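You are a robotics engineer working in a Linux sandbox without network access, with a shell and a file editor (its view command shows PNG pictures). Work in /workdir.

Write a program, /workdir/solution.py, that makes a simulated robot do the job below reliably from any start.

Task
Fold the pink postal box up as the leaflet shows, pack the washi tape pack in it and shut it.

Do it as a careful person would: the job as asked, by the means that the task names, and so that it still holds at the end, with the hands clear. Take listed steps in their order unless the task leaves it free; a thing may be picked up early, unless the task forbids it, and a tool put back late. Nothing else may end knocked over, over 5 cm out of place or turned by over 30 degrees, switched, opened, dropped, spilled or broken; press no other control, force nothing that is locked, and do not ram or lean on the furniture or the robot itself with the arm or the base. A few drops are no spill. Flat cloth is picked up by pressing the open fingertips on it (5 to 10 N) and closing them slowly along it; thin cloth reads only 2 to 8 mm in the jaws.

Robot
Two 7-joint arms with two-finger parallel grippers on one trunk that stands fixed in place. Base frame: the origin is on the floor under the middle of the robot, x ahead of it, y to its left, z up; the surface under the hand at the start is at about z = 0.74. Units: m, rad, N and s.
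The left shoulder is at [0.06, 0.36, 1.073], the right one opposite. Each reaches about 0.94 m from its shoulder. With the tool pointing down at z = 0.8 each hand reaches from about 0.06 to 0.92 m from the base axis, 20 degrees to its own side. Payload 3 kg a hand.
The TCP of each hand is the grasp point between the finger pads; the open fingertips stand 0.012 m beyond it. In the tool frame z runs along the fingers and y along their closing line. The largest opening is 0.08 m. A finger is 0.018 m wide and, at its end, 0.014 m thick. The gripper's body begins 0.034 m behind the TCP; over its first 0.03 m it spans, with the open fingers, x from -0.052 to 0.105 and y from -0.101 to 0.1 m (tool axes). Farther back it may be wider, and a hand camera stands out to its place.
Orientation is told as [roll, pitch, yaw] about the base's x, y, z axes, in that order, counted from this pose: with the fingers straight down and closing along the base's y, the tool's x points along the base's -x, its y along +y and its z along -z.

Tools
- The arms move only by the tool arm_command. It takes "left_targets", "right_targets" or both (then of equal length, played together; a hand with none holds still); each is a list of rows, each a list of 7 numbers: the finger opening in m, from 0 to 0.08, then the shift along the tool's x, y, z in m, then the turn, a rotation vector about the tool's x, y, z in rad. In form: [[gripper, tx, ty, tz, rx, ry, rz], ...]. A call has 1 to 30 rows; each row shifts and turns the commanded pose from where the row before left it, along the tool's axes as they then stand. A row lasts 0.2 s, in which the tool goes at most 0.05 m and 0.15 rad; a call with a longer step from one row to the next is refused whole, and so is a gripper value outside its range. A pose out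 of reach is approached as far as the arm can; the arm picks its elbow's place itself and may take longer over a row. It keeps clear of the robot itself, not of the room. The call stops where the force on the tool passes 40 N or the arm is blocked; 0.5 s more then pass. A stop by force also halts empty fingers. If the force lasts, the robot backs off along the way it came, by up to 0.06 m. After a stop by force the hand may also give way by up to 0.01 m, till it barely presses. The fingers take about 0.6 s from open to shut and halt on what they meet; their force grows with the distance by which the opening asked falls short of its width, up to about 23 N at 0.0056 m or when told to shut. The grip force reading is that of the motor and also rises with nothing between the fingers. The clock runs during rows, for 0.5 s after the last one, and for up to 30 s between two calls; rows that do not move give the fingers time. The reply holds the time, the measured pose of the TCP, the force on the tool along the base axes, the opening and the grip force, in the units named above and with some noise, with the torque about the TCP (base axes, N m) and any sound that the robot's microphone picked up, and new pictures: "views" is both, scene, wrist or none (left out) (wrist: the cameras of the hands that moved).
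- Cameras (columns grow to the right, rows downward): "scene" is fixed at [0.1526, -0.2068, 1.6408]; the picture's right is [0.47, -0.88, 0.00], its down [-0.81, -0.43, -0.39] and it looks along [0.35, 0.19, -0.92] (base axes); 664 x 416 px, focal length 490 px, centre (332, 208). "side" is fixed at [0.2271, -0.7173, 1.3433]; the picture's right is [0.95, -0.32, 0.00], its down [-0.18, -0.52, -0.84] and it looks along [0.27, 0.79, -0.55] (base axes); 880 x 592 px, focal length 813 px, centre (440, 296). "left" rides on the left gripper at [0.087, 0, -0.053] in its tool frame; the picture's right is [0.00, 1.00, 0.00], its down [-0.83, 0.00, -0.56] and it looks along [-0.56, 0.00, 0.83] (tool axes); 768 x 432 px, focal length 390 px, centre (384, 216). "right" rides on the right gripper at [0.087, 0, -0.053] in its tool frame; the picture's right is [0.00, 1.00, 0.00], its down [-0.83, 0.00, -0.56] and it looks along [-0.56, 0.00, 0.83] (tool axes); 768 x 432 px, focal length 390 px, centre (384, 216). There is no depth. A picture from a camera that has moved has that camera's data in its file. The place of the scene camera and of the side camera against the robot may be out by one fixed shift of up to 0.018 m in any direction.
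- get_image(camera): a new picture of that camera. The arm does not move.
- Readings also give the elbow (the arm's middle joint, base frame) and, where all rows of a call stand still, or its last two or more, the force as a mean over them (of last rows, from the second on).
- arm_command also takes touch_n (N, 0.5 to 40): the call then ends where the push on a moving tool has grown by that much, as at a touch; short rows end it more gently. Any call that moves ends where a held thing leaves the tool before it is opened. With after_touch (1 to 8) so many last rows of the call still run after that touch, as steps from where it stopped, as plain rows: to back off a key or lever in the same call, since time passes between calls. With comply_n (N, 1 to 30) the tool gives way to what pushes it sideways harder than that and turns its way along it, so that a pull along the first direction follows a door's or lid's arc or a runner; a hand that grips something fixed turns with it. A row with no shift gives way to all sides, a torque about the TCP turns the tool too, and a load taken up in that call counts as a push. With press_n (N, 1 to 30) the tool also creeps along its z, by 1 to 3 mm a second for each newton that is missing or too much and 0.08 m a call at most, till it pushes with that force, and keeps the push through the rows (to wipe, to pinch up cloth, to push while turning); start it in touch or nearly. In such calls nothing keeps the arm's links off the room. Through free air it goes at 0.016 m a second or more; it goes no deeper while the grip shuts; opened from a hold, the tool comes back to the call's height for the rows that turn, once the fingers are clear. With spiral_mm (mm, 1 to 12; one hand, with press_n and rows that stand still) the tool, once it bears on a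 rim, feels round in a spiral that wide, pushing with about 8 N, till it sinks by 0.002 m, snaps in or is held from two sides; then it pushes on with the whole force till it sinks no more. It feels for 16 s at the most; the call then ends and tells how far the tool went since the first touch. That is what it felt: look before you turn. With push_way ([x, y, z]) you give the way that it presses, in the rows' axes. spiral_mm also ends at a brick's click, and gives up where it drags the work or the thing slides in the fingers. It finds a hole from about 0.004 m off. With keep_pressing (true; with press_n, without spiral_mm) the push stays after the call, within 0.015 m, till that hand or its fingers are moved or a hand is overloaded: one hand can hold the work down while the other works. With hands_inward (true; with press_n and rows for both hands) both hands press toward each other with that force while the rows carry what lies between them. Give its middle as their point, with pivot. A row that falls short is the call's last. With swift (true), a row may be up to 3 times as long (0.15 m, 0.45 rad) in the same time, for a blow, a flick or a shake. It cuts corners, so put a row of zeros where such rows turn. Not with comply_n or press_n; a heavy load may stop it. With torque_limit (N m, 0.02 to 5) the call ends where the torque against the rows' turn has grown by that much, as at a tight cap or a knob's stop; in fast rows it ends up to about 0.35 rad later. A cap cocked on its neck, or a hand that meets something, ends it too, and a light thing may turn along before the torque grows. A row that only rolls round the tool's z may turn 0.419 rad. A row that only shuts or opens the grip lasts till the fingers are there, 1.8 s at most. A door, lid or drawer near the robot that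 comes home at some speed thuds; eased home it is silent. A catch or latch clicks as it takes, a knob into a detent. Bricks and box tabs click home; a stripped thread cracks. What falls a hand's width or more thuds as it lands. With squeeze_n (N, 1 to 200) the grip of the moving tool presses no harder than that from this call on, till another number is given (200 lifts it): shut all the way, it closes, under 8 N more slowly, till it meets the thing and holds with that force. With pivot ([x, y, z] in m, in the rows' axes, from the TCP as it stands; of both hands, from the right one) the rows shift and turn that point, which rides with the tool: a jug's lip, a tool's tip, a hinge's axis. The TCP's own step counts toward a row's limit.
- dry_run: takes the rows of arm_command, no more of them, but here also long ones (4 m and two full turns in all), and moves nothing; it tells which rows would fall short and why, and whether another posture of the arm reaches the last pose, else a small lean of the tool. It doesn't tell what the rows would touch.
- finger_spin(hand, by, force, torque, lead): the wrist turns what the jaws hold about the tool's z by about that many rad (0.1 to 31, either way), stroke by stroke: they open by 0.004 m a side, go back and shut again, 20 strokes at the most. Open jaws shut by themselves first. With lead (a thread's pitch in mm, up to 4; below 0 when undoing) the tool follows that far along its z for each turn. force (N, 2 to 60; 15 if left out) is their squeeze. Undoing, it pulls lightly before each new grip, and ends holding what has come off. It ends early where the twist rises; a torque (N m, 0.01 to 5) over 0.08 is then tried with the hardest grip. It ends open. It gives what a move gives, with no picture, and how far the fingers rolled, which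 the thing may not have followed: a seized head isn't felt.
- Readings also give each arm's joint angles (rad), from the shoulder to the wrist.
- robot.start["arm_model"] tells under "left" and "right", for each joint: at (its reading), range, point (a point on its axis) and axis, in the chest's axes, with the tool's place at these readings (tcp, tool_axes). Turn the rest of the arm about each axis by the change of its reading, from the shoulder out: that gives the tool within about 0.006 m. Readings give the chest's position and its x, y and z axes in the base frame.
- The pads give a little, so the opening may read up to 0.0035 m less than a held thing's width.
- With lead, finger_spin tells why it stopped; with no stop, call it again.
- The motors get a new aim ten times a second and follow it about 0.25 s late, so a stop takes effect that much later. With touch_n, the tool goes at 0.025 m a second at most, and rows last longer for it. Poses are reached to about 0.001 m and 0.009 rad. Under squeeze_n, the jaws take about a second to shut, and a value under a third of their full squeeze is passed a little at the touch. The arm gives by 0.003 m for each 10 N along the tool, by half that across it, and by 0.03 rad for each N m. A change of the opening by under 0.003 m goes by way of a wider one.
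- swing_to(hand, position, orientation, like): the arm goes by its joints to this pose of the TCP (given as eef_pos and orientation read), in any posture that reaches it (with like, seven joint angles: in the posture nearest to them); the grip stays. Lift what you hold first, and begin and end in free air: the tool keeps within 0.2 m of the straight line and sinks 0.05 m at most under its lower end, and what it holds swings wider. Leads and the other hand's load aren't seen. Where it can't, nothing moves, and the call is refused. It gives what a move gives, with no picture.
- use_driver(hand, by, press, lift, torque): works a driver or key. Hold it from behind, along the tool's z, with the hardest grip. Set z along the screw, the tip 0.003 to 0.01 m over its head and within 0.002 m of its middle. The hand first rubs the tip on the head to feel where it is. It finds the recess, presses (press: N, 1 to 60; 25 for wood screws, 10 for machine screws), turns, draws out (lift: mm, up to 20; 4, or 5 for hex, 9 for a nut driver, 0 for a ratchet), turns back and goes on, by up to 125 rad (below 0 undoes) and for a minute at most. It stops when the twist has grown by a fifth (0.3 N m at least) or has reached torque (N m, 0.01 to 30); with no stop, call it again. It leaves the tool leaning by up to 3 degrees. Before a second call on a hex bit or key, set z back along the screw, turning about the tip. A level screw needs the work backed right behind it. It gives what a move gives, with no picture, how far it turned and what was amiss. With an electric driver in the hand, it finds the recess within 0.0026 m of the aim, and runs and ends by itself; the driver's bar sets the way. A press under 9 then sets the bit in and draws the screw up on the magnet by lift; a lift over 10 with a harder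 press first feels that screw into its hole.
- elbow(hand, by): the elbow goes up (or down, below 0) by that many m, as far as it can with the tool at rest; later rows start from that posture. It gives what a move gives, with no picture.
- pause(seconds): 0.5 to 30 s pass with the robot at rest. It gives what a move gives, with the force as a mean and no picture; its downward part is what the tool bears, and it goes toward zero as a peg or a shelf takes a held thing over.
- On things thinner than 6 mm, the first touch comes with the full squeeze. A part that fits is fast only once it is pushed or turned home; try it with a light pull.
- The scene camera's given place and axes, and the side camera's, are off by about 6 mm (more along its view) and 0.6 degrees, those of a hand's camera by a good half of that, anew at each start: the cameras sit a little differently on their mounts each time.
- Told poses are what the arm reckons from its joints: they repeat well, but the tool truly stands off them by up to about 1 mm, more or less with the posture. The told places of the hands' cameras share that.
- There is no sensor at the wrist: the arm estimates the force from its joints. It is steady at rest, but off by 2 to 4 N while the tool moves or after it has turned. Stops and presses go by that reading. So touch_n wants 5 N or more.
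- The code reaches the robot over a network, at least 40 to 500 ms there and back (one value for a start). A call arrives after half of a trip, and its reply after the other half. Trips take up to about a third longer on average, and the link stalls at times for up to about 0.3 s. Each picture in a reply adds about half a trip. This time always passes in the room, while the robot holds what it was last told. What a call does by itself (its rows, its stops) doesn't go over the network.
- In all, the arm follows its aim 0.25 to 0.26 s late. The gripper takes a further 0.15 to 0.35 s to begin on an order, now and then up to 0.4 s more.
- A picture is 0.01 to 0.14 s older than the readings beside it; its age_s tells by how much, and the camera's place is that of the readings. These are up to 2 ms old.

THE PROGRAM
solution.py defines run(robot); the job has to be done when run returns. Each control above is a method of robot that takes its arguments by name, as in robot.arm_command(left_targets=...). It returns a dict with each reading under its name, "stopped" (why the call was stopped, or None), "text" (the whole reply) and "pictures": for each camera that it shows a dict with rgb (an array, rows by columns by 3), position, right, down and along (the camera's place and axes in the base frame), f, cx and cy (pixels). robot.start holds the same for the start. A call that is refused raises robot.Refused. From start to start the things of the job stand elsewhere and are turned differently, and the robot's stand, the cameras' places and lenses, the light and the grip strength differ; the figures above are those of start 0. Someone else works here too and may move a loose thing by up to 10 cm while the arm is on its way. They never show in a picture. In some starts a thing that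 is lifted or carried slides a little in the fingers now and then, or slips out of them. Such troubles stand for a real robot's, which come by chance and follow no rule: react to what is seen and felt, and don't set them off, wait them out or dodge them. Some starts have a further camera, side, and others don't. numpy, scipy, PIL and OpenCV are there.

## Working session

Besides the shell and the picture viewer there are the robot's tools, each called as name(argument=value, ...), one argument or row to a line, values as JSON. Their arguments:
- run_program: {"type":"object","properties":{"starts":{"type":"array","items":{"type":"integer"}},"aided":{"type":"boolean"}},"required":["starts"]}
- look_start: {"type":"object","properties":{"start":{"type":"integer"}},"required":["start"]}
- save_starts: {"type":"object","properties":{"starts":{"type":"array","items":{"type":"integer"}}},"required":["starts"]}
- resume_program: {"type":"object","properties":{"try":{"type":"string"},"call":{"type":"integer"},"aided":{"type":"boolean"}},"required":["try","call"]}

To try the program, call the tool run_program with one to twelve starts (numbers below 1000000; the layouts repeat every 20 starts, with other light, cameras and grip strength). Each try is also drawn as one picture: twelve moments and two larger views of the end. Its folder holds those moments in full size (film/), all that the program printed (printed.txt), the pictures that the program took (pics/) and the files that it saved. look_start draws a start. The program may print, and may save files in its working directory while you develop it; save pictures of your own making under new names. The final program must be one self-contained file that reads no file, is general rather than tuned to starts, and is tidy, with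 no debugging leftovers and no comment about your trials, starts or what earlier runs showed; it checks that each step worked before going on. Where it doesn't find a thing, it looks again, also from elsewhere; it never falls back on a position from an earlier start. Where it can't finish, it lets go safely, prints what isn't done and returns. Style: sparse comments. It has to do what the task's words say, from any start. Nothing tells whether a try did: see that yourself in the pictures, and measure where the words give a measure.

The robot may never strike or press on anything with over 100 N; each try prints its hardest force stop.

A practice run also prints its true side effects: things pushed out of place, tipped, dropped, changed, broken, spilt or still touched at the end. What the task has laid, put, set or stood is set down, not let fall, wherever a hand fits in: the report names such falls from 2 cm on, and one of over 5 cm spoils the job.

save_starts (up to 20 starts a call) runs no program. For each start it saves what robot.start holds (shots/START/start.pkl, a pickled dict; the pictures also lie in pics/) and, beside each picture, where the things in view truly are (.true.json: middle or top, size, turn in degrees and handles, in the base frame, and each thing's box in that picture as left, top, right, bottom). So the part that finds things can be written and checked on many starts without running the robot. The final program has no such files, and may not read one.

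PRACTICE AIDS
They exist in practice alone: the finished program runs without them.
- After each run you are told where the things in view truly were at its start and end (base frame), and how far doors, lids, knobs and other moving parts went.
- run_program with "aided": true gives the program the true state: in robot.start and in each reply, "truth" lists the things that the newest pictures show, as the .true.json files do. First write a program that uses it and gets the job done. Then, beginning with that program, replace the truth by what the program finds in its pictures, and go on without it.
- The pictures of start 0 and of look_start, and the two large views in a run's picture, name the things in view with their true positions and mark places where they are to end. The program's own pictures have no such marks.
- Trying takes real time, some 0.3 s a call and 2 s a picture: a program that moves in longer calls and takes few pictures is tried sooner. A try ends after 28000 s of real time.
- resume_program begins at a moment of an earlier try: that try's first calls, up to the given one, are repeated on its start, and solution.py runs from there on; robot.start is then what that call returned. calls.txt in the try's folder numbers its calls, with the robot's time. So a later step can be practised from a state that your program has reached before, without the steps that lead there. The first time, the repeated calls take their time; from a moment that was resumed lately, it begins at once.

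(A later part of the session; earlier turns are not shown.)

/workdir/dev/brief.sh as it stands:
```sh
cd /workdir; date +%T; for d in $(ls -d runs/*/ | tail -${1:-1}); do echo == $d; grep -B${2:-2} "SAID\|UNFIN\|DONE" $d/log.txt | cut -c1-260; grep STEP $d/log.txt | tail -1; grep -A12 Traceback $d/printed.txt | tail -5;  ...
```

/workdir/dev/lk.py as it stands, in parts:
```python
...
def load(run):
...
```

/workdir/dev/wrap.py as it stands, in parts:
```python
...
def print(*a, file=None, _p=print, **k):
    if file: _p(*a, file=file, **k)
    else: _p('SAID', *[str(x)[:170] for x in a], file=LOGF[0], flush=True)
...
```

```bash
cd /workdir && sh dev/brief.sh 2; grep -h "LOOK\|PACK" runs/077_start22/log.txt | cut -c1-120 | tail -48;  grep -h "LOOK\|PACK" runs/077_start27/log.txt | cut -c1-120 | tail -12
```

```text
04:45:44
== runs/077_start22/
  343:697 view+9 r[188 19 124] e[-0.6 0.0 -0.6] F[0 2 0] g79.7 |[-1 -1 1] -0/0
  346 LOOK 0.90 moved[0.0 -0.9 0.3] lid=90 tuck=90 ERR[0.8 -0.3 0.6]
DONE
STEP shutting the lid 329 {'box': [359.5, -41.4, -74.7], 'edge': 225, 'end': 179, 'holder': None, 'locked': {'left', 'right'}}
== runs/077_start27/
  170:342 lift_pack+11 l[-53 208 21] e[0.8 0.0 11.3] F[-3 1 4] g75.5 |[-1 -7 38] 0/39 lbe=-2 tuck=8 lid=-43 back=76 !!stopped in row 6 (left hand): the force on the tool passed its limit at 40 N (the readings are from after the 
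TROUBLE stopped in row 6 (left hand): the force on the tool passed its limit at 40 N (the readings are from after the stop); the commanded pose is now the mea
SAID folding the left back ear in: stopped in row 6 (left hand): the force on the tool passed its limit at 40 N (the readings are from after the stop); the commanded pose is n
--
  176:356 view+11 swing_to |[-1 -17 1] 0/0
  179 LOOK 0.96 moved[-0.2 -17.2 0.4] front=86 back=75 tuck=2 lbe=-9 ERR[0.5 0.2 0.3]
SAID folding the left back ear in: not done yet
--
  188:371 lift_pack+12 l[-48 227 22] e[2.4 1.5 6.7] F[-3 0 6] g14.9 |[-12 3 14] -6/13 lbe=-8 tuck=11 lid=-67 lO=-0 back=69 !!stopped in row 1 (left hand): the force on the tool passed its limit at 40 N (the readings are from after the 
TROUBLE stopped in row 1 (left hand): the force on the tool passed its limit at 40 N (the readings are from after the stop); the commanded pose is now the mea
SAID folding the left back ear in: stopped in row 1 (left hand): the force on the tool passed its limit at 40 N (the readings are from after the stop); the commanded pose is n
--
  194:383 view+11 swing_to |[-12 3 1] -7/0
  197 LOOK 0.96 moved[-11.7 3.9 -7.1] back=69 lid=-65 tuck=9 ERR[0.3 0.9 0.2] tuck=9(17)
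SAID folding the left back ear in: not done yet
--
  418:774 view+9 r[189 18 125] e[0.4 0.0 0.1] F[2 1 -2] g79.6 |[-1 -4 1] -1/0
  421 LOOK 0.97 moved[-0.6 -2.5 -0.6] lid=91 tuck=89 ERR[0.5 1.2 0.3] rbe=82(89)
DONE
STEP shutting the lid 404 {'box': [362.2, -40.5, -75.0], 'edge': 226, 'end': 230, 'holder': None, 'locked': {'left', 'right'}}
  18 PACK 1.45
  23 PACK 1.00
  33 PACK 0.70
  33 PACK 0.96
  38 LOOK 0.99 moved[-0.1 -0.2 0.0] ERR[0.6 0.0 0.1]
  45 LOOK 0.99 moved[0.3 0.7 -0.1] ERR[0.9 0.7 0.0]
  63 LOOK 0.97 moved[-1.3 5.8 -1.6] ERR[0.7 -0.3 0.4]
  68 LOOK 0.96 moved[0.0 0.0 0.0] ERR[0.7 -0.3 0.3]
  72 LOOK 0.95 moved[-0.1 0.0 0.0] ERR[0.6 -0.3 0.4]
  85 LOOK 1.00 moved[0.0 2.6 -0.3] front=85 ERR[0.7 -0.8 0.1]
  89 LOOK 1.00 moved[0.1 -0.1 0.0] ERR[0.8 -0.9 0.0]
  94 LOOK 1.00 moved[-0.7 0.6 0.2] front=89 ERR[0.4 -0.5 0.2]
  109 LOOK 0.90 moved[0.3 -1.4 0.1] back=82 lid=-56 ERR[0.7 -0.9 0.3] rbe=1(-15) lbe=-0(-15)
  115 LOOK 0.90 moved[0.1 0.0 0.0] front=85 ERR[0.7 -0.9 0.3] rbe=0(-15) lbe=-0(-15)
  121 LOOK 0.90 moved[-0.9 -0.6 0.4] front=90 back=79 ERR[0.4 -0.2 0.4] rbe=2(-15) lbe=-0(-15)
  129 LOOK 0.94 moved[0.8 1.0 -0.2] rbe=85 ERR[-0.1 0.3 0.2] lbe=-0(-15)
  131 LOOK 0.94 moved[-0.1 0.1 0.0] ERR[-0.2 0.4 0.2] lbe=-0(-15)
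  139 LOOK 0.96 moved[0.3 -0.8 0.2] rfe=89 ERR[0.1 -0.5 0.4] lbe=-0(-15)
  144 PACK 1.44
  148 LOOK 0.95 moved[-1.5 0.7 0.1] front=85 lbe=-14 ERR[-1.4 0.2 0.5]
  154 LOOK 0.89 moved[1.3 -0.2 0.4] front=88 ERR[0.4 0.7 0.4]
  162 LOOK 0.89 moved[0.0 -0.2 -0.1] lbe=87 ERR[0.3 0.4 0.3]
  164 LOOK 0.89 moved[0.0 0.0 0.0] ERR[0.3 0.4 0.3]
  172 LOOK 0.89 moved[-0.4 -0.4 -0.1] lfe=87 ERR[-0.1 0.0 0.2]
  174 LOOK 0.88 moved[0.0 -0.1 0.0] ERR[-0.1 -0.1 0.2]
  192 LOOK 0.91 moved[-0.7 0.5 -0.1] back=84 lO=90 lT=90 lI=90 ERR[-0.8 -0.5 0.1]
  199 LOOK 0.94 moved[1.5 0.2 -0.1] ERR[0.7 -0.3 0.0]
  205 LOOK 0.98 moved[-1.5 0.7 -0.3] ERR[-0.5 0.2 -0.3]
  224 LOOK 0.98 moved[0.9 -1.2 0.2] rO=90 rT=90 rI=90 ERR[0.8 -0.1 -0.1]
  226 LOOK 0.98 moved[0.0 -0.3 0.0] ERR[0.8 -0.3 -0.2]
  239 LOOK 0.97 moved[0.2 -0.7 -0.2] lid=-68 rw=97 ERR[0.1 -0.7 0.6]
  244 PACK 1.45
  248 LOOK 0.96 moved[-1.2 0.3 0.1] ERR[-1.2 -0.4 0.7]
  254 LOOK 0.90 moved[-0.3 0.6 0.5] ERR[-1.2 0.4 0.5]
  267 LOOK 0.92 moved[0.2 -0.8 -0.5] lw=95 ERR[-1.0 -0.4 0.0]
  274 PACK 0.25
  274 PACK 0.25
  274 PACK 0.94
  281 PACK 0.99
  288 PACK 0.77
  288 LOOK 0.97 moved[0.4 0.2 0.0] ERR[-0.5 -0.1 0.0]
  296 PACK 0.51
  296 PACK 0.69
  301 LOOK 0.95 moved[0.9 -1.3 0.1] ERR[0.4 -0.5 0.1]
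  307 LOOK 0.85 moved[-0.4 -0.5 -0.1] ERR[-0.5 -0.7 -0.1]
  329 LOOK 0.89 moved[1.7 -0.1 0.4] back=89 lid=-3 tuck=57 ERR[1.2 -0.8 0.3]
  334 LOOK 0.91 moved[0.3 0.1 0.0] ERR[1.5 -0.7 0.3]
  346 LOOK 0.90 moved[0.0 -0.9 0.3] lid=90 tuck=90 ERR[0.8 -0.3 0.6]
  349 PACK 0.34
  349 PACK 1.04
  356 PACK 0.91
  363 PACK 0.59
  363 LOOK 0.99 moved[0.7 0.2 -0.4] ERR[-0.5 0.8 0.4] rbe=82(89)
  371 PACK 0.47
  371 PACK 0.66
  376 LOOK 0.93 moved[-0.1 -0.8 0.1] ERR[-0.6 1.1 -0.5] rbe=82(89)
  382 LOOK 0.98 moved[-0.2 0.1 -0.4] ERR[-0.2 0.4 -0.4] rbe=82(90)
  404 LOOK 0.98 moved[0.9 0.6 0.4] back=88 lid=-3 tuck=59 ERR[0.8 1.0 0.0] rbe=82(89)
  409 LOOK 0.95 moved[0.6 -0.4 0.0] ERR[1.3 0.5 -0.1] rbe=82(89)
  421 LOOK 0.97 moved[-0.6 -2.5 -0.6] lid=91 tuck=89 ERR[0.5 1.2 0.3] rbe=82(89)
```

```bash
cd /workdir && grep -n "" runs/077_start27/log.txt | sed -n '/STEP folding the left back/,/^[0-9]*:  215/p' | cut -c1-150 | head -24; python dev/lk.py 077_start27 3 0.6 33 $(python -c "
import pickle
print(*[l['n'] for l in pickle.load(open('runs/077_start27/looks.pkl','rb')) if 60<l['n']<70 or 122<l['n']<136 or 159<l['n']<171])")
```

```text
128:STEP folding the left back ear in 159 {'box': [416.5, -45.7, -70.1], 'edge': 226, 'end': 230, 'holder': 'left', 'locked': set()}
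129:  160:322 release+3 l[-56 -54 28] e[-0.4 0.1 0.5] F[0 -2 0] g29.8 |[-1 0 1] 0/0 front=87
130:  161:324 rise+3 l[-56 -54 157] e[-0.2 0.3 -0.1] F[-1 1 0] g29.8 |[-1 0 1] 0/0
131:  162:329 view+11 swing_to |[-1 0 1] 0/0
132:  164 PACK 0.70
133:  165:334 clear_pack+1 swing_to |[-1 0 1] 0/0
134:  166:336 lift_pack+5 l[-185 30 235] e[0.0 -0.1 0.0] F[-1 -1 -1] g75.3 |[-1 0 1] 0/0
135:  167:339 lift_pack+7 swing_to |[-1 0 1] 0/0
136:  169 PACK 0.63
137:  170:342 lift_pack+11 l[-53 208 21] e[0.8 0.0 11.3] F[-3 1 4] g75.5 |[-1 -7 38] 0/39 lbe=-2 tuck=8 lid=-43 back=76 !!stopped in row 6 (left hand)
138:TROUBLE stopped in row 6 (left hand): the force on the tool passed its limit at 40 N (the readings are from after the stop); the commanded pose is
139:SAID folding the left back ear in: stopped in row 6 (left hand): the force on the tool passed its limit at 40 N (the readings are from after the s
140:  172:344 withdraw+14 l[-53 208 22] e[0.1 -0.2 0.8] F[-2 0 0] g80.0 |[0 -8 32] 0/36 lid=-47
141:  173:346 withdraw+17 l[-52 209 70] e[0.1 0.1 -1.3] F[-2 -1 -2] g80.0 |[-1 -17 7] 0/6 lbe=-9 tuck=4 lid=-60
142:  174:347 rise+3 l[-52 208 200] e[-0.1 -1.2 -0.4] F[-1 0 1] g80.0 |[-1 -17 1] 0/0
143:  175:351 view+11 swing_to |[-1 -17 1] 0/0
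144:  176:356 view+11 swing_to |[-1 -17 1] 0/0
145:  179 LOOK 0.96 moved[-0.2 -17.2 0.4] front=86 back=75 tuck=2 lbe=-9 ERR[0.5 0.2 0.3]
146:SAID folding the left back ear in: not done yet
147:  181 PACK 0.84
148:  182:363 clear_pack+1 swing_to |[0 0 1] -0/0
149:  183:364 lift_pack+5 l[-185 48 235] e[-0.1 0.4 0.0] F[-1 0 0] g75.0 |[0 0 1] -0/0
150:  184:367 lift_pack+7 swing_to |[0 0 1] -0/0
151:  186 PACK 0.67
```

View /workdir/pics/m1.png

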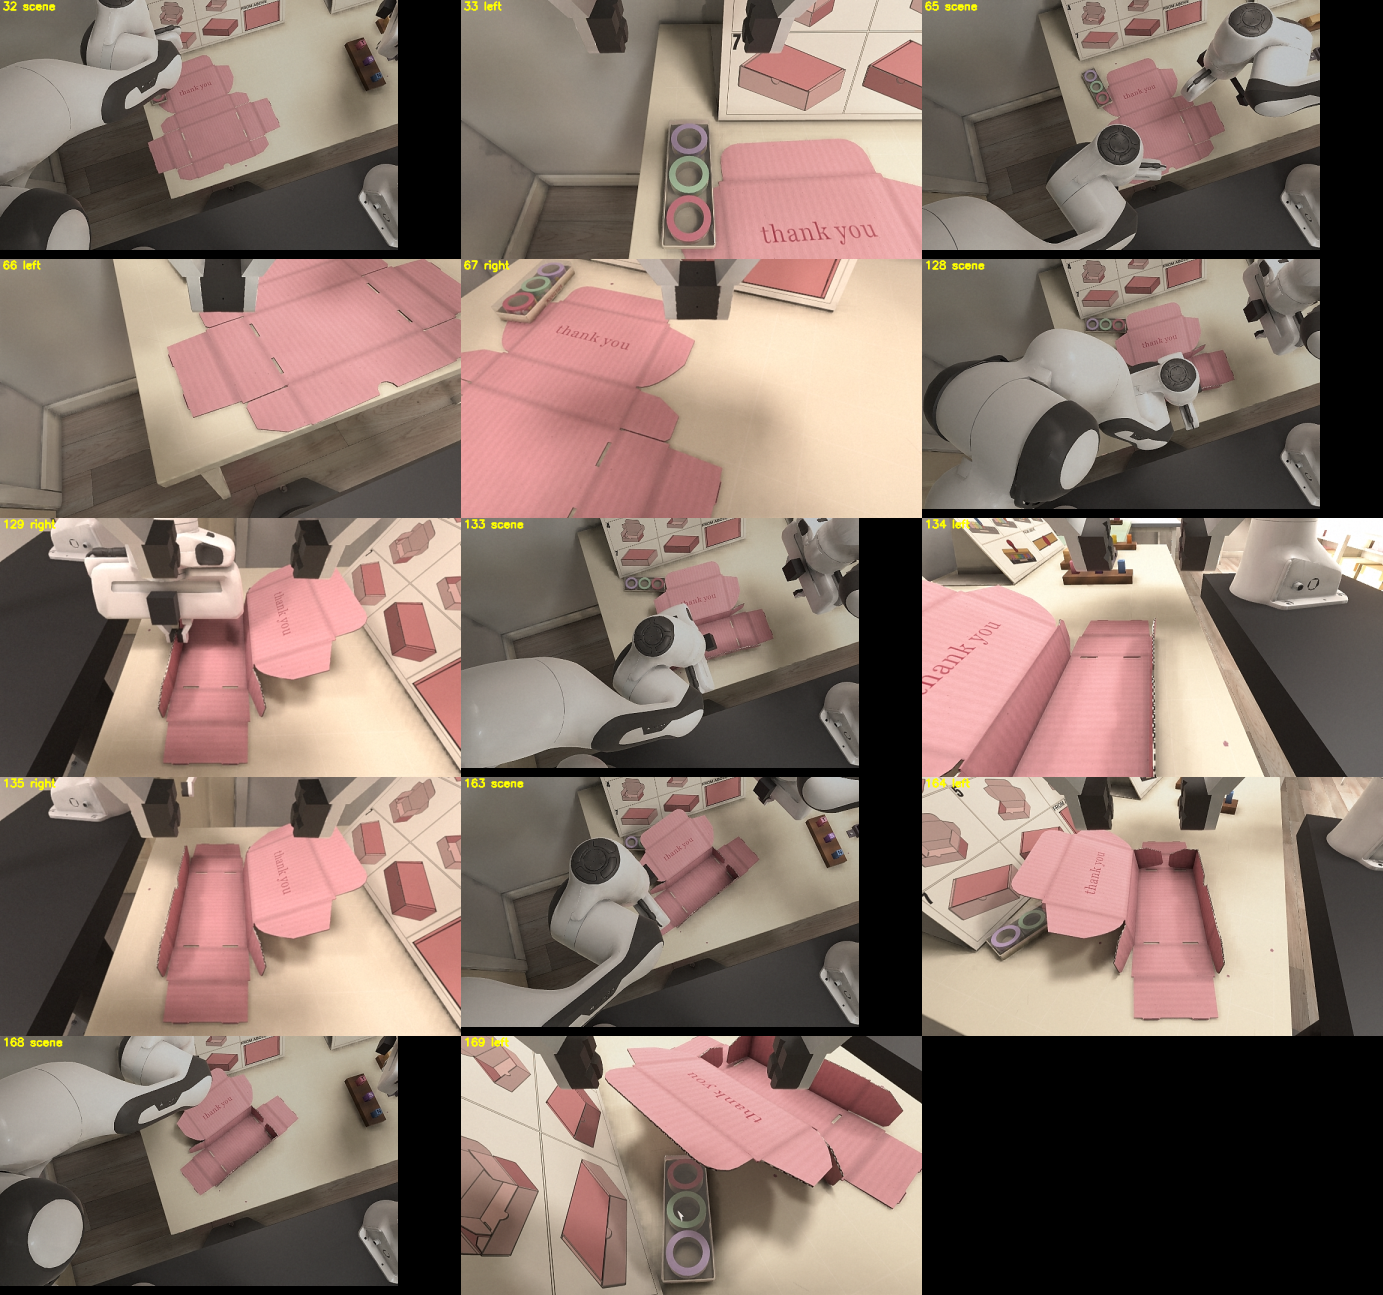

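```bash
cd /workdir && wc -l src/*.py dev/*.py && cat src/a_geo.py src/b_arms.py
```

```text
   138 src/a_geo.py
   204 src/b_arms.py
   329 src/c_eyes.py
    30 src/c_stub.py
   519 src/d_job.py
     8 dev/arms.py
    28 dev/base0.py
    88 dev/base1.py
   139 dev/base2.py
   152 dev/base3.py
    12 dev/build.py
    30 dev/clear.py
    42 dev/e12.py
    20 dev/e13.py
    53 dev/e14.py
    35 dev/e15.py
    18 dev/e16.py
    26 dev/e17.py
    34 dev/e18.py
    36 dev/e19.py
     5 dev/e20.py
     4 dev/e23.py
     6 dev/e24.py
     9 dev/e28.py
    10 dev/e30.py
     9 dev/e32.py
     6 dev/e34.py
    11 dev/e35.py
    15 dev/e38.py
     5 dev/e39.py
     8 dev/e40.py
    25 dev/e41.py
     4 dev/e42.py
     5 dev/e43.py
    17 dev/e51.py
    25 dev/e52.py
    25 dev/e53.py
    26 dev/e56.py
    67 dev/geo.py
    43 dev/lk.py
    14 dev/mont.py
    21 dev/rect.py
   177 dev/s3.py
    73 dev/s3_old.py
     4 dev/sides.py
   190 dev/sim.py
    71 dev/steps.py
     5 dev/t1.py
     7 dev/t2.py
    23 dev/v1.py
    34 dev/vis.py
   107 dev/wrap.py
     9 dev/x1.py
    17 dev/x2.py
  3018 total
"""Folds the pink postal box, packs the washi tape pack in it and shuts it.

Lengths are in mm and angles in degrees. The box's frame lies under the middle of its base,
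with u along the front wall, v toward the lid and z up. A hand's pose is that of the point
between its fingertips.
"""
import re
from contextlib import suppress
from itertools import product

import cv2
import numpy as np
from numpy.linalg import inv, norm
from scipy.spatial.transform import Rotation

L, R = 'left', 'right'
OTHER = {L: R, R: L}
SIDE = {L: -1, R: 1}
X, Y, Z = np.eye(3)
TABLE = 740


class Trouble(Exception):
    """A step went wrong in a way that another attempt may mend."""


class OutOfReach(Trouble):
    """A hand stopped short of its pose."""


class Unfinished(Exception):
    """A step stays undone."""


# Geometry

def cos(a):
    return np.cos(np.radians(a))


def sin(a):
    return np.sin(np.radians(a))


def atan(y, x):
    return np.degrees(np.arctan2(y, x))


def wrap(a, period=360):
    return (a + period / 2) % period - period / 2


def frame(p=(0, 0, 0), axes=np.eye(3)):
    m = np.eye(4)
    m[:3, :3], m[:3, 3] = axes, p
    return m


def shift(x=0, y=0, z=0):
    return frame((x, y, z))


def up(z):
    return shift(z=z)


def spin(vector):
    return cv2.Rodrigues(np.array(vector, float))[0]


def rotvec(m):
    return Rotation.from_matrix(m[:3, :3]).as_rotvec()


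def turn(axis, angle, about=(0, 0, 0)):
    axes = spin(np.multiply(axis, np.radians(angle)))
    return frame(about - axes @ about, axes)


def put(m, points):
    return np.asarray(points, float) @ m[:3, :3].T + m[:3, 3]


def lying(x, y, yaw):
    return shift(x, y, TABLE) @ turn(Z, yaw)


def yaw_of(m):
    return atan(m[1, 0], m[0, 0])


def tool(p, camera, lean=0, toward=0, at=(0, 0, 0)):
    """A hand pointing down with its point `at` on p; `camera` and `toward` are azimuths."""
    axes = turn((-sin(toward), cos(toward), 0), lean) @ turn(Z, camera) @ np.diag([1., -1, -1, 1])
    return frame(p) @ axes @ frame(np.negative(at))


TCP = up(-12.2)
DOWN = np.diag([-1., 1, -1])
FRONT_CREASE = (0, -53.5, 1)


def blank():
    """Each panel's parent, a point on its crease, the crease's axis and the panel's outline."""
    def mirrored(half):
        return half + [(-u, v) for u, v in half[::-1]]

    panels = {
        'base': (None, None, None, mirrored([(90.7, -53.5), (90.7, 53.5)])),
        'front': ('base', FRONT_CREASE, -X, mirrored([(88.4, -101.4), (88.4, -53.5)])),
        'back': ('base', (0, 53.5, 1), X, mirrored([(88.4, 53.5), (88.4, 101.4)])),
        'lid': ('back', (0, 101.4, 1), X, mirrored([(82.5, 101.4), (82.5, 206)])),
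        'tuck': ('lid', (0, 206, 1), X, mirrored([(78.3, 206), (78.3, 230), (72, 242), (58, 248)])),
    }
    for side, s in SIDE.items():
        for name, parent, outline in (
                ('front ear', 'front', [(88.4, -56), (88.4, -99.5), (113, -98), (138, -83), (138, -56)]),
                ('back ear', 'back', [(88.4, 56), (138, 56), (138, 83), (113, 98), (88.4, 99.5)]),
                ('wall', 'base', [(90.7, -53.5), (138.8, -53.5), (138.8, 53.5), (90.7, 53.5)]),
                ('rim', f'{side} wall', [(138.8, -52), (143.6, -52), (143.6, 52), (138.8, 52)]),
                ('lining', f'{side} rim', [(143.6, -51), (190, -48), (190, 48), (143.6, 51)]),
                ('wing', 'lid', [(82.5, 103), (96, 109), (110, 124), (122.5, 148), (122.5, 187.5), (82.5, 201)])):
            crease = (s * outline[0][0], 0, 1)
            panels[f'{side} {name}'] = (parent, crease, -s * Y, [(s * u, v) for u, v in outline][::s])
    return panels


PANELS = blank()


def folded(**angles):
    """Where the creases' angles take each panel from its place in the flat blank."""
    frames = {}
    for name, (parent, at, axis, _) in PANELS.items():
        frames[name] = frames[parent] @ turn(axis, angles.get(name, 0), at) if parent else np.eye(4)
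    return frames


# Arms

class Chain:
    """One arm's joints."""

    def __init__(self, model, chest):
        self.zero = np.array(model['at'])
        self.limits = np.transpose(model['range'])
        self.points = put(chest, np.multiply(model['point'], 1000))
        axes = np.array(model['axis']) @ chest[:3, :3].T
        self.axes = axes / norm(axes, axis=1)[:, None]
        tool_axes = Rotation.from_matrix(np.transpose(model['tool_axes'])).as_matrix()
        self.tcp = chest @ frame(np.multiply(model['tcp'], 1000), tool_axes)

    def forward(self, q):
        m, points, axes = np.eye(4), [], []
        for point, axis, angle in zip(self.points, self.axes, np.degrees(q - self.zero)):
            points.append(put(m, point))
            axes.append(m[:3, :3] @ axis)
            m = m @ turn(axis, angle, point)
        return m @ self.tcp, np.array(points), np.array(axes)

    def posture(self, goal):
        """Joint angles that reach the goal with the elbow a little outward, or None."""
        outward = np.sign(self.points[0, 1]) * np.cross(Z, put(goal, (0, 0, -210)) - self.points[0])
        outward /= norm(outward)
        for roll in (-.8, -2.8, 1.2):
            q = np.array([-.5, .3, 1., 2.3, -.4, .9, roll])
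            for weight in [.1] * 60 + [0] * 20:
                m, p, a = self.forward(q)
                miss = np.r_[goal[:3, 3] - m[:3, 3], 300 * rotvec(goal @ inv(m)),
                             weight * (110 - outward @ (p[3] - p[0]))]
                if np.abs(miss).max() < .3:
                    return q
                elbow = np.cross(a, p[3] - p) @ outward * (np.arange(7) < 3)
                slope = np.c_[np.cross(a, m[:3, 3] - p), 300 * a, weight * elbow]
                step = np.linalg.solve(slope @ slope.T + 30 * np.eye(7), slope @ miss)
                q = np.clip(q + np.clip(step, -.3, .3), self.limits[0] + .05, self.limits[1] - .05)
        return None


class Arms:
    """Moves the hands through poses that are given in the box's frame."""

    NOISE = np.diag([.6] * 3 + [.004] * 3) ** 2

    def __init__(self, robot):
        self.robot = robot
        self.reply = start = robot.start
        chest = frame(np.multiply(start['chest position'], 1000),
                      Rotation.from_matrix(np.transpose(start['chest axes'])).as_matrix())
        self.chains = {h: Chain(start['arm_model'][h], chest) for h in SIDE}
        self.box = lying(0, 0, 0)
        self.aim, self.doubt, self.held = {}, {}, {}
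        self.opening = {h: min(80, self.width(h)) for h in SIDE}
        for h in SIDE:
            self.resync(h)

    def width(self, h):
        return self.reply[f'{h}_grip_width'] * 1000

    def reading(self, h):
        axes = Rotation.from_euler('xyz', self.reply[f'{h}_orientation']).as_matrix() @ DOWN
        return frame(np.multiply(self.reply[f'{h}_eef_pos'], 1000), axes)

    def aimed(self, h):
        return inv(self.box) @ self.aim[h] @ inv(TCP)

    def actual(self, h):
        return inv(self.box) @ self.reading(h) @ inv(TCP)

    def resync(self, h, slack=0):
        self.aim[h] = self.reading(h)
        self.doubt[h] = self.NOISE + np.diag([slack ** 2] * 3 + [0] * 3)

    def track(self, h, moved, free):
        """Rows count from the commanded pose, which isn't told: estimate it from free-air readings."""
        lever = np.eye(6)
        lever[:3, 3:] = np.cross(moved, np.eye(3))
        self.doubt[h] = doubt = lever @ self.doubt[h] @ lever.T + self.NOISE / 100
        if free:
            aim, seen = self.aim[h], self.reading(h)
            miss = np.r_[seen[:3, 3] - aim[:3, 3], rotvec(seen @ inv(aim))]
            trust = inv(doubt + self.NOISE)
            if miss @ trust @ miss > 40:
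                return self.resync(h)
            step = doubt @ trust @ miss
            self.aim[h] = frame(aim[:3, 3] + step[:3], spin(step[3:]) @ aim[:3, :3])
            self.doubt[h] = doubt - doubt @ trust @ doubt

    def call(self, control, **arguments):
        try:
            self.reply = getattr(self.robot, control)(**arguments)
        except self.robot.Refused as refusal:
            raise Trouble(str(refusal))
        return self.reply['text']

    def check_grips(self):
        for h, least in self.held.items():
            if self.width(h) < least:
                raise Trouble(f'the {h} hand has lost its grip')

    def subdivide(self, ways, step, swivel):
        paths = {h: [(self.aim[h], self.opening[h])] for h in ways}
        for stops in zip(*ways.values()):
            legs = {}
            for h, stop in zip(ways, stops):
                start, opening = paths[h][-1]
                pose, opening = stop if isinstance(stop, tuple) else (stop, opening)
                leg = inv(start) @ self.box @ pose @ TCP
                legs[h] = (start, leg[:3, 3], rotvec(leg), opening)
            count = int(np.ceil(max(max(1, norm(d) / step, norm(r) / swivel) for _, d, r, _ in legs.values())))
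            for h, (start, d, r, opening) in legs.items():
                paths[h] += [(start @ frame(d * t, spin(r * t)), opening) for t in np.arange(1, count + 1) / count]
        return {h: path[1:] for h, path in paths.items()}

    def play(self, ways, step=40, swivel=.14, free=(), **options):
        """Takes each hand through its poses, or pairs of pose and opening; returns what was told."""
        paths, told = self.subdivide(ways, step, swivel), ''
        while any(paths.values()):
            rows, before, done = {}, dict(self.aim), 30
            for h, path in paths.items():
                for pose, opening in path[:done]:
                    leg = inv(self.aim[h]) @ pose
                    row = np.r_[np.clip(opening, 0, 80) / 1000, leg[:3, 3] / 1000, rotvec(leg)]
                    rows.setdefault(f'{h}_targets', []).append(row.tolist())
                    self.aim[h], self.opening[h] = pose, opening
            text = self.call('arm_command', **rows, **options)
            told += text
            if self.reply['stopped'] or 'out of reach' in text:
                for h in SIDE if 'limit' in text else ways:
                    self.resync(h)
                if 'touch_n' in options:
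                    break
                if not self.reply['stopped']:
                    raise OutOfReach('a pose is out of reach')
                if 'left the tool' not in text:
                    raise Trouble(self.reply['stopped'])
                # A flap that leaves the fingers ends a call too.
                row = re.search(r'stopped in row (\d+)', text)
                done = max(1, int(row[1]) - 1) if row else done
            else:
                for h in ways:
                    if 'press_n' in options:
                        self.resync(h, 10)
                    self.track(h, (self.aim[h] - before[h])[:3, 3], h in free)
            self.check_grips()
            paths = {h: path[done:] for h, path in paths.items()}
        return told

    def go(self, h, *stops, **options):
        return self.play({h: stops}, **options)

    def fly(self, h, *stops, **options):
        """Like go, for a move that ends in free air."""
        return self.go(h, *stops, free=[h], **options)

    def grip(self, h, opening):
        self.held.pop(h, None)
        self.go(h, (self.aimed(h), opening))

    def seize(self, h, least, most):
        self.grip(h, 0)
        if not least < self.width(h) < most:
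            raise Trouble(f'the {h} hand has missed its grip')
        self.held[h] = least

    def press(self, h, force, rows=10, opening=None, **options):
        stop = self.aimed(h), self.opening[h] if opening is None else opening
        return self.go(h, *[stop] * rows, press_n=force, **options)

    def wait(self, seconds):
        self.call('pause', seconds=seconds)
        self.check_grips()

    def within_reach(self, h, pose, nearest=310):
        """The pose, moved along the table so that its wrist is neither too near its shoulder nor too far."""
        way = (put(pose, -220 * Z) - put(inv(self.box), self.chains[h].points[0])) * (1, 1, 0)
        return frame(way * (np.clip(norm(way), nearest, 795) / norm(way) - 1)) @ pose

    def rise(self, h, height=130):
        here = self.aimed(h)
        with suppress(OutOfReach):
            self.fly(h, up(45) @ here, self.within_reach(h, up(height) @ here))

    def swing(self, h, pose):
        pose = self.within_reach(h, pose)
        goal = self.box @ pose @ TCP
        posture = self.chains[h].posture(goal)
        if posture is None:
            return self.fly(h, pose)
        try:
            self.call('swing_to', hand=h, position=(goal[:3, 3] / 1000).tolist(), like=posture.tolist(),
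                      orientation=Rotation.from_matrix(goal[:3, :3] @ DOWN).as_euler('xyz').tolist())
        except Trouble:
            return self.fly(h, pose)
        self.resync(h)
        if self.reply['stopped']:
            raise Trouble(self.reply['stopped'])

    def park(self, h):
        self.swing(h, inv(self.box) @ tool((430, -400 * SIDE[h], TABLE + 220), -135 * SIDE[h]))
```

```bash
cd /workdir && cat src/c_eyes.py
```

```text
# Pictures

def outline_points(spacing=6):
    """Points round all panels: each one's panel, its place in the blank and the outline's direction there."""
    rows = []
    for number, (*_, outline) in enumerate(PANELS.values()):
        for start, end in zip(np.array(outline), np.roll(outline, -1, axis=0)):
            length = norm(end - start)
            count = round(length / spacing)
            rows += [(number, *start + (end - start) * (i + .5) / count, 1, 1, *(end - start) / length, 0, 0)
                     for i in range(count)]
    rows = np.array(rows)
    return rows[:, 0].astype(int), rows[:, 1:5, None], rows[:, 5:, None]


OWNER, POINTS, DIRECTIONS = outline_points()


class Shape:
    """The box in the room, with its creases at given angles."""

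    def __init__(self, box, angles):
        self.box, self.angles = box, angles
        self.frames = box @ np.array(list(folded(**angles).values()))
        frames = self.frames[OWNER, :3]
        self.points, self.along, self.face = (frames @ POINTS)[..., 0], (frames @ DIRECTIONS)[..., 0], frames[..., 2]


def dots(a, b):
    return (a * b).sum(-1, keepdims=True)


class Picture:
    """A camera's picture, read at points in the room."""

    def __init__(self, shot, mount, robot_spheres, subject):
        axes = Rotation.from_matrix(np.transpose([shot['right'], shot['down'], shot['along']])).as_matrix()
        self.told, self.mount = frame(np.multiply(shot['position'], 1000), axes), mount
        self.f, self.centre = shot['f'], np.float32([shot['cx'] - .5, shot['cy'] - .5])
        self.colour = np.log(cv2.GaussianBlur(np.float32(shot['rgb']), (0, 0), .7) + 8)
        # Shade and warm or cool light leave this tint alone: it is high on pink and low on green.
        tint = self.colour @ np.float32([1, -2, 1])
        red = self.colour[..., 0]
        self.tint = tint - np.percentile(tint[red >= np.percentile(red, 30)], 12)
        self.clear = np.ones_like(tint)
        for centre, radius in robot_spheres:
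            seen = put(inv(self.pose), centre)
            if seen[2] > max(1.6 * radius, .5 * norm(seen)) and norm(seen) < norm(subject - self.pose[:3, 3]) + 110:
                size = self.f * radius * norm(seen) / seen[2] ** 2
                cv2.circle(self.clear, self.pixels(centre).astype(int).tolist(), int(size), 0, -1)
        self.pink = np.float32(np.clip(self.tint / .4, .15, 1) - .6) * self.clear

    @property
    def pose(self):
        return self.told @ frame(self.mount[:3], spin(np.radians(self.mount[3:])))

    def pixels(self, points):
        seen = put(inv(self.pose), points)
        return seen[..., :2] / np.maximum(seen[..., 2:], 5) * self.f + self.centre

    def read(self, layer, points):
        pixels = np.float32(self.pixels(points) * len(layer) / len(self.pink))
        values = cv2.remap(layer, pixels.reshape(-1, *pixels.shape[-2:]), None, cv2.INTER_LINEAR)
        return values.reshape(pixels.shape[:-1] + layer.shape[2:])

    def cover(self, shape, fineness=1):
        cover = np.zeros(np.multiply(self.pink.shape, fineness), np.uint8)
        for m, (*_, outline) in zip(shape.frames, PANELS.values()):
            corners = self.pixels(put(m, [(u, v, 1) for u, v in outline]))
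            cv2.fillPoly(cover, [np.int32(np.round(8 * fineness * corners))], 1, shift=3)
        return cover

    def edges(self, shape):
        """Outline points on the faces in view, their outward normals across the view, and which show their cut."""
        rays, outward = shape.points - self.pose[:3, 3], np.cross(shape.along, shape.face)
        normals = np.cross(shape.along, rays)
        normals *= np.sign(dots(normals, outward)) / norm(normals, axis=1)[:, None]
        return shape.points - shape.face * np.sign(dots(shape.face, rays)), normals, dots(outward, rays)[:, 0] < 0

    def across(self, layer, points, normals, offsets):
        return self.read(layer, points + np.multiply.outer(offsets, normals))

    def silhouette(self, shape):
        points, normals, _ = self.edges(shape)
        inside, *outside = self.across(self.cover(shape, 3), shape.points, normals, [-4, 1.2, 3, 6])
        clear = self.across(self.clear, points, normals, [-4, 4]).min(0)
        return points, normals, (inside == 1) & (sum(outside) == 0) & (clear > .9)

    def gaps(self, shape, reach):
        """How far outside the shape's silhouette the card's edge lies, where one is found within reach."""
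        points, normals, expected = self.silhouette(shape)
        offsets = np.arange(-reach - 2, reach + 2.1, .5)
        pink = self.across(self.pink, points, normals, offsets)
        fall = sum(pink[4 - i:len(pink) - 4 - i] - pink[4 + i:len(pink) - 4 + i] for i in (1, 2, 4)) / 3
        best = (fall * (1 - .4 * np.abs(offsets[4:-4, None]) / reach)).argmax(0)
        found = expected & (fall.max(0) > .22) & (best > 0) & (best < len(fall) - 1)
        near = np.abs(np.arange(len(fall))[:, None] - best) < 5
        weights = np.clip(fall, 1e-3, 1) ** 4 * near
        return offsets[4:-4] @ weights / weights.sum(0), normals, expected, found

    def support(self, shape, names):
        """The pink area that the shape explains, with a bonus for these panels' cut edges on pink ground."""
        area = (self.cover(shape) * self.pink).sum() * (norm((self.pose - shape.box)[:3, 3]) / self.f) ** 2
        points, normals, cut = self.edges(shape)
        pink = self.across(self.pink, points, normals, [-3, 0, 1, 2, 5])
        line = np.clip(np.minimum(pink[0], pink[4]) - pink[1:4].min(0), 0, .4)
        return area + 100 * line[cut & np.isin(OWNER, [list(PANELS).index(name) for name in names])].sum()


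def scan(pose, probes, reach, step, turns):
    """The pose, shifted and turned, at which the probes (picture, layer, points, weights) add up highest."""
    offsets = np.arange(-reach, reach + .1, step)
    shifts = np.array([(x, y, 0) for x in offsets for y in offsets])
    scores = np.array([sum(picture.read(layer, put(pose @ turn(Z, angle), points) + shifts[:, None]) @ weights
                           for picture, layer, points, weights in probes) for angle in turns])
    angle, place = np.unravel_index(scores.argmax(), scores.shape)
    return frame(shifts[place]) @ pose @ turn(Z, turns[angle]), scores.max()


def seek(pictures, shape, reach, swivel):
    probes = []
    for picture in pictures:
        points, normals, _ = picture.edges(shape)
        outer = picture.across(picture.cover(shape), points, normals, [4, 9]).max(0) < .5
        points, normals = points[outer][::3], normals[outer][::3]
        pairs = put(inv(shape.box), np.r_[points - 9 * normals, points + 9 * normals])
        probes.append((picture, picture.pink, pairs, np.repeat([1, -1], len(points))))
    return Shape(scan(shape.box, probes, reach, 10, np.arange(-swivel, swivel + 1, 5))[0], shape.angles)


def fit(pictures, shape, slack, mounts=()):
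    """Draws the silhouette onto the card's edges; `slack` tells how far each crease may be from its angle."""
    def state(x):
        for (mount, _), values in zip(mounts, x[3 + len(slack):].reshape(-1, 6)):
            mount[:] = values
        angles = {name: shape.angles[name] + change for name, change in zip(slack, x[3:])}
        return Shape(shape.box @ shift(*x[:2]) @ turn(Z, x[2]), shape.angles | angles)

    def seen(x):
        points = state(x).points
        return np.array([put(inv(picture.pose), points) for picture in pictures])

    spread = np.r_[8, 8, 4, list(slack.values()), np.ravel([spread for _, spread in mounts])]
    x = np.r_[np.zeros(3 + len(slack)), np.ravel([mount for mount, _ in mounts])]
    for reach in (16, 12, 9, 6, 4, 3, 3):
        gaps, normals, _, found = map(np.array, zip(*[picture.gaps(state(x), reach) for picture in pictures]))
        normals = normals @ np.array([picture.pose[:3, :3] for picture in pictures])
        here = seen(x)
        slopes = np.array([dots(seen(x + step) - here, normals)[found, 0] for step in .1 * np.eye(len(x))]) / .1
        trust, step = 1 / (1 + (here[found, 2] / 300) ** 2), np.zeros_like(x)
        for _ in range(4):
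            weighted = slopes * trust / (1 + ((gaps[found] - step @ slopes) * 3 / reach) ** 2) ** 2
            step = np.linalg.solve(weighted @ slopes.T + np.diag(spread ** -2.), weighted @ gaps[found] - x / spread ** 2)
        x = x + step
    return state(x)


def agreement(pictures, shape):
    """The share of the silhouette in view that lies on an edge of the card."""
    _, _, expected, found = map(np.array, zip(*[picture.gaps(shape, 3.5) for picture in pictures]))
    return found.sum() / max(expected.sum(), 80)


def sweep(pictures, shape, names):
    """Tries these creases through their whole range, the first two also together."""
    def best(*choices):
        trials = [Shape(shape.box, shape.angles | dict(choice)) for choice in product(*choices)]
        return max([shape, *trials], key=lambda trial: sum(picture.support(trial, names) for picture in pictures)
                   - sum(abs(trial.angles[name] - shape.angles[name]) for name in names))

    def span(name, step):
        low, high = {'lid': (-110, 98), 'back': (0, 110)}.get(name, (-15, 140))
        return [(name, angle) for angle in range(low, high, step)]

    if len(names) > 1:
        shape = best(*[span(name, 10) for name in names[:2]])
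    for name in names:
        shape = best(span(name, 2))
    return shape


def spot_pack(pictures, pose, reach):
    """The pack's pose, by its red, green and lilac rolls, or None."""
    ring = np.array([(cos(a), sin(a), 0) for a in range(0, 360, 20)])
    points, weights = np.r_[14 * ring, 17.3 * ring, 9 * ring] + 18 * Z, np.repeat([1, 1, -2], 18) / 36
    green, others = [], []
    for picture in pictures:
        blue = picture.colour[..., 2] - picture.colour[..., 1]
        green += [(picture, np.clip(-picture.tint / .3, -.2, 1), points, .4 * weights)]
        others += [(picture, np.clip(picture.tint / .5, 0, 1), points - 39.5 * X, .2 * weights),
                   (picture, np.clip((blue - np.median(blue)) / .35, 0, 1), points + 39.5 * X, .4 * weights)]
    pose, _ = scan(pose, green, reach, 4, [0])
    pose, _ = scan(pose, green + others, 6, 2, np.arange(0, 360, 4))
    pose, score = scan(pose, green + others, 2, .5, np.arange(-3, 3.1, .5))
    SCORES.append(score)
    return pose if score > .35 else None


def table_edge(pictures, places, ends, axis):
    """The first of these places along the axis where the colour changes all the way between those ends."""
    lines, steps, seen = np.linspace(*ends, 50) + np.multiply.outer(places, axis)[:, None], 0, 30
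    for picture in pictures:
        sides = [lines + offset * axis for offset in (-3, 3)]
        bare = np.prod([picture.read(picture.pink, side) < -.15 for side in sides], axis=0)
        step = norm(np.subtract(*[picture.read(picture.colour, side) for side in sides]), axis=2)
        steps, seen = steps + (bare * np.tanh(step / .5)).sum(1), seen + bare.sum(1)
    steps = steps / seen
    if steps.max() < .3:
        raise Trouble("the table's edge isn't seen")
    first = np.argmax(steps > .55 * steps.max())
    return places[first + steps[first:first + 8].argmax()]

SCORES = []

class Eyes(Arms):
    """Keeps track of the box, its creases, the pack and the table's front edge and left end."""

    def __init__(self, robot):
        super().__init__(robot)
        self.mounts = {camera: np.zeros(6) for camera in ('scene', L, R)}
        self.angles = dict.fromkeys(PANELS, 0.)
        self.locked = set()
        self.edge = self.end = self.pack = None

    def spheres(self):
        """Spheres that enclose both arms."""
        for h, chain in self.chains.items():
            _, joints, axes = chain.forward(np.array(self.reply[f'{h}_joint angles']))
            hand, half = self.reading(h) @ inv(TCP), self.width(h) / 2
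            limbs = [(joints[[0, 3]], 85), (joints[[3, 4]], 70), ((joints[3], joints[4] + 70 * SIDE[h] * axes[5]), 65)]
            limbs += [(put(hand, ends), radius) for *ends, radius in (
                (-270 * Z, -110 * Z, 54), ((0, -82, -76), (0, 82, -76), 40), ((87, 0, -64), (87, 0, -70), 28))]
            for s in (-1, 1):
                limbs += [(put(hand, [(0, s * (half + 7), -8), (0, s * (half + 7), -14)]), 14.5),
                          (put(hand, [(0, s * (half + 11), -24), (0, s * (half + 15), -44)]), 16)]
            for ends, radius in limbs:
                yield from ((centre, radius) for centre in np.linspace(*ends, 8))

    def snap(self, *hands):
        spheres = list(self.spheres())
        return [Picture(self.robot.get_image(camera=camera)['pictures'][camera], self.mounts[camera], spheres,
                        self.box[:3, 3]) for camera in ('scene', *hands)]

    def around(self, h, azimuth, centre, radius, height, lean=0):
        x, y, z = put(self.box, centre)
        spot = x + radius * cos(azimuth), y + radius * sin(azimuth), z + height
        pose = self.within_reach(h, inv(self.box) @ tool(spot, azimuth, lean, azimuth))
        way = inv(self.aimed(h)) @ pose
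        if norm(way[:3, 3]) > 30 or norm(rotvec(way)) > .2:
            self.swing(h, pose)

    def view(self, *hands, aside=0, low=False):
        """Takes these hands to where their cameras see the box from either side."""
        askew = wrap(yaw_of(self.box) + 90)
        if len(hands) > 1 and self.aim[R][1, 3] + self.aim[L][1, 3] > 2 * self.box[1, 3]:
            hands = R, L
        for h in hands:
            azimuth = askew * (abs(askew) < 55) - (90 + aside) * SIDE[h]
            if low:
                self.around(h, azimuth, 20 * Y, 190, np.clip(self.aimed(h)[2, 3], 125, 260), 42)
                self.fly(h, (up(125 - self.aimed(h)[2, 3]) @ self.aimed(h), 80))
            else:
                self.around(h, azimuth, 30 * Y, 185, 235 + abs(aside), 10)

    def slack(self, find):
        slack = {}
        for name, (parent, *_) in PANELS.items():
            walled_in = name.split()[0] in self.locked and 'wing' not in name
            if (self.angles[name] or parent in slack or name in find) and not walled_in:
                slack[name] = 1 if self.locked and name in ('front', 'back') else 4
        return slack

    def look(self, *hands, **aims):
        """Measures the box anew. The creases in `aims` have been worked on and may be anywhere."""
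        def match(start):
            shape = fit(pictures, start, slack)
            if loose := [name for name in aims if slack.get(name, 0) > 1]:
                shape = fit(pictures, sweep(pictures, Shape(shape.box, start.angles), loose), slack)
            return agreement(pictures, shape), shape

        pictures, slack = self.snap(*hands), self.slack(aims)
        best = match(Shape(self.box, self.angles | aims))
        for enough, angles, reach, swivel in ((.85, self.angles | aims, 120, 30), (.7, self.angles, 200, 180)):
            if best[0] < enough:
                best = max(best, match(seek(pictures, Shape(self.box, angles), reach, swivel)), key=lambda m: m[0])
        SCORES.append((*best, pictures))
        if best[0] < .62:
            raise Trouble("the box isn't seen as expected")
        self.box, self.angles = best[1].box, best[1].angles

    def find_pack(self):
        """Looks for the pack, if need be with the left hand elsewhere."""
        for move in (lambda h: None, self.view, self.park):
            move(L)
            if (pack := spot_pack(self.snap(L), lying(self.edge + 250, self.end - 290, 0), 320)) is not None:
                self.pack = pack
                return
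        raise Trouble("the pack isn't seen")

    def survey(self):
        """Finds the flat blank, calibrates the cameras on it, and finds the table's edges and the pack."""
        for mount in self.mounts.values():
            mount[:] = 0
        self.box = lying(520, -80, -90)
        pictures = self.snap(L, R)
        for h in SIDE:
            self.park(h)
        scene, close = self.snap(), []
        self.box = seek(pictures + scene, Shape(self.box, self.angles), 300, 180).box
        for azimuth in (50, 140):
            for h in SIDE:
                self.around(h, -azimuth * SIDE[h], 60 * Y, 190, 235)
            pictures = self.snap(L, R)
            scene, close = scene + pictures[:1], close + pictures[1:]
        shape = seek(close, Shape(self.box, self.angles), 50, 10)
        self.mounts['scene'][:3] = (shape.box - seek(scene, shape, 50, 0).box)[:3, 3] @ scene[0].told[:3, :3]
        spreads = {'scene': (12, .7), L: (3.5, .4), R: (3.5, .4)}
        shape = fit(scene + close, shape, {}, [(self.mounts[name], np.repeat(spreads[name], 3)) for name in spreads])
        SCORES.append((agreement(close, shape), shape, close))
        if min(agreement([picture], shape) for picture in close) < .6 or agreement(scene, shape) < .7:
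            raise Trouble("the flat blank isn't seen")
        self.box = shape.box
        x, y, _ = put(self.box, 70 * Y)
        pictures = scene + close
        self.edge = table_edge(pictures, x - np.arange(50, 400), [(0, y - 300, TABLE), (0, y + 150, TABLE)], X)
        self.end = table_edge(pictures, y + np.arange(90, 550), [(self.edge + d, 0, TABLE) for d in (10, 380)], Y)
        self.find_pack()
```

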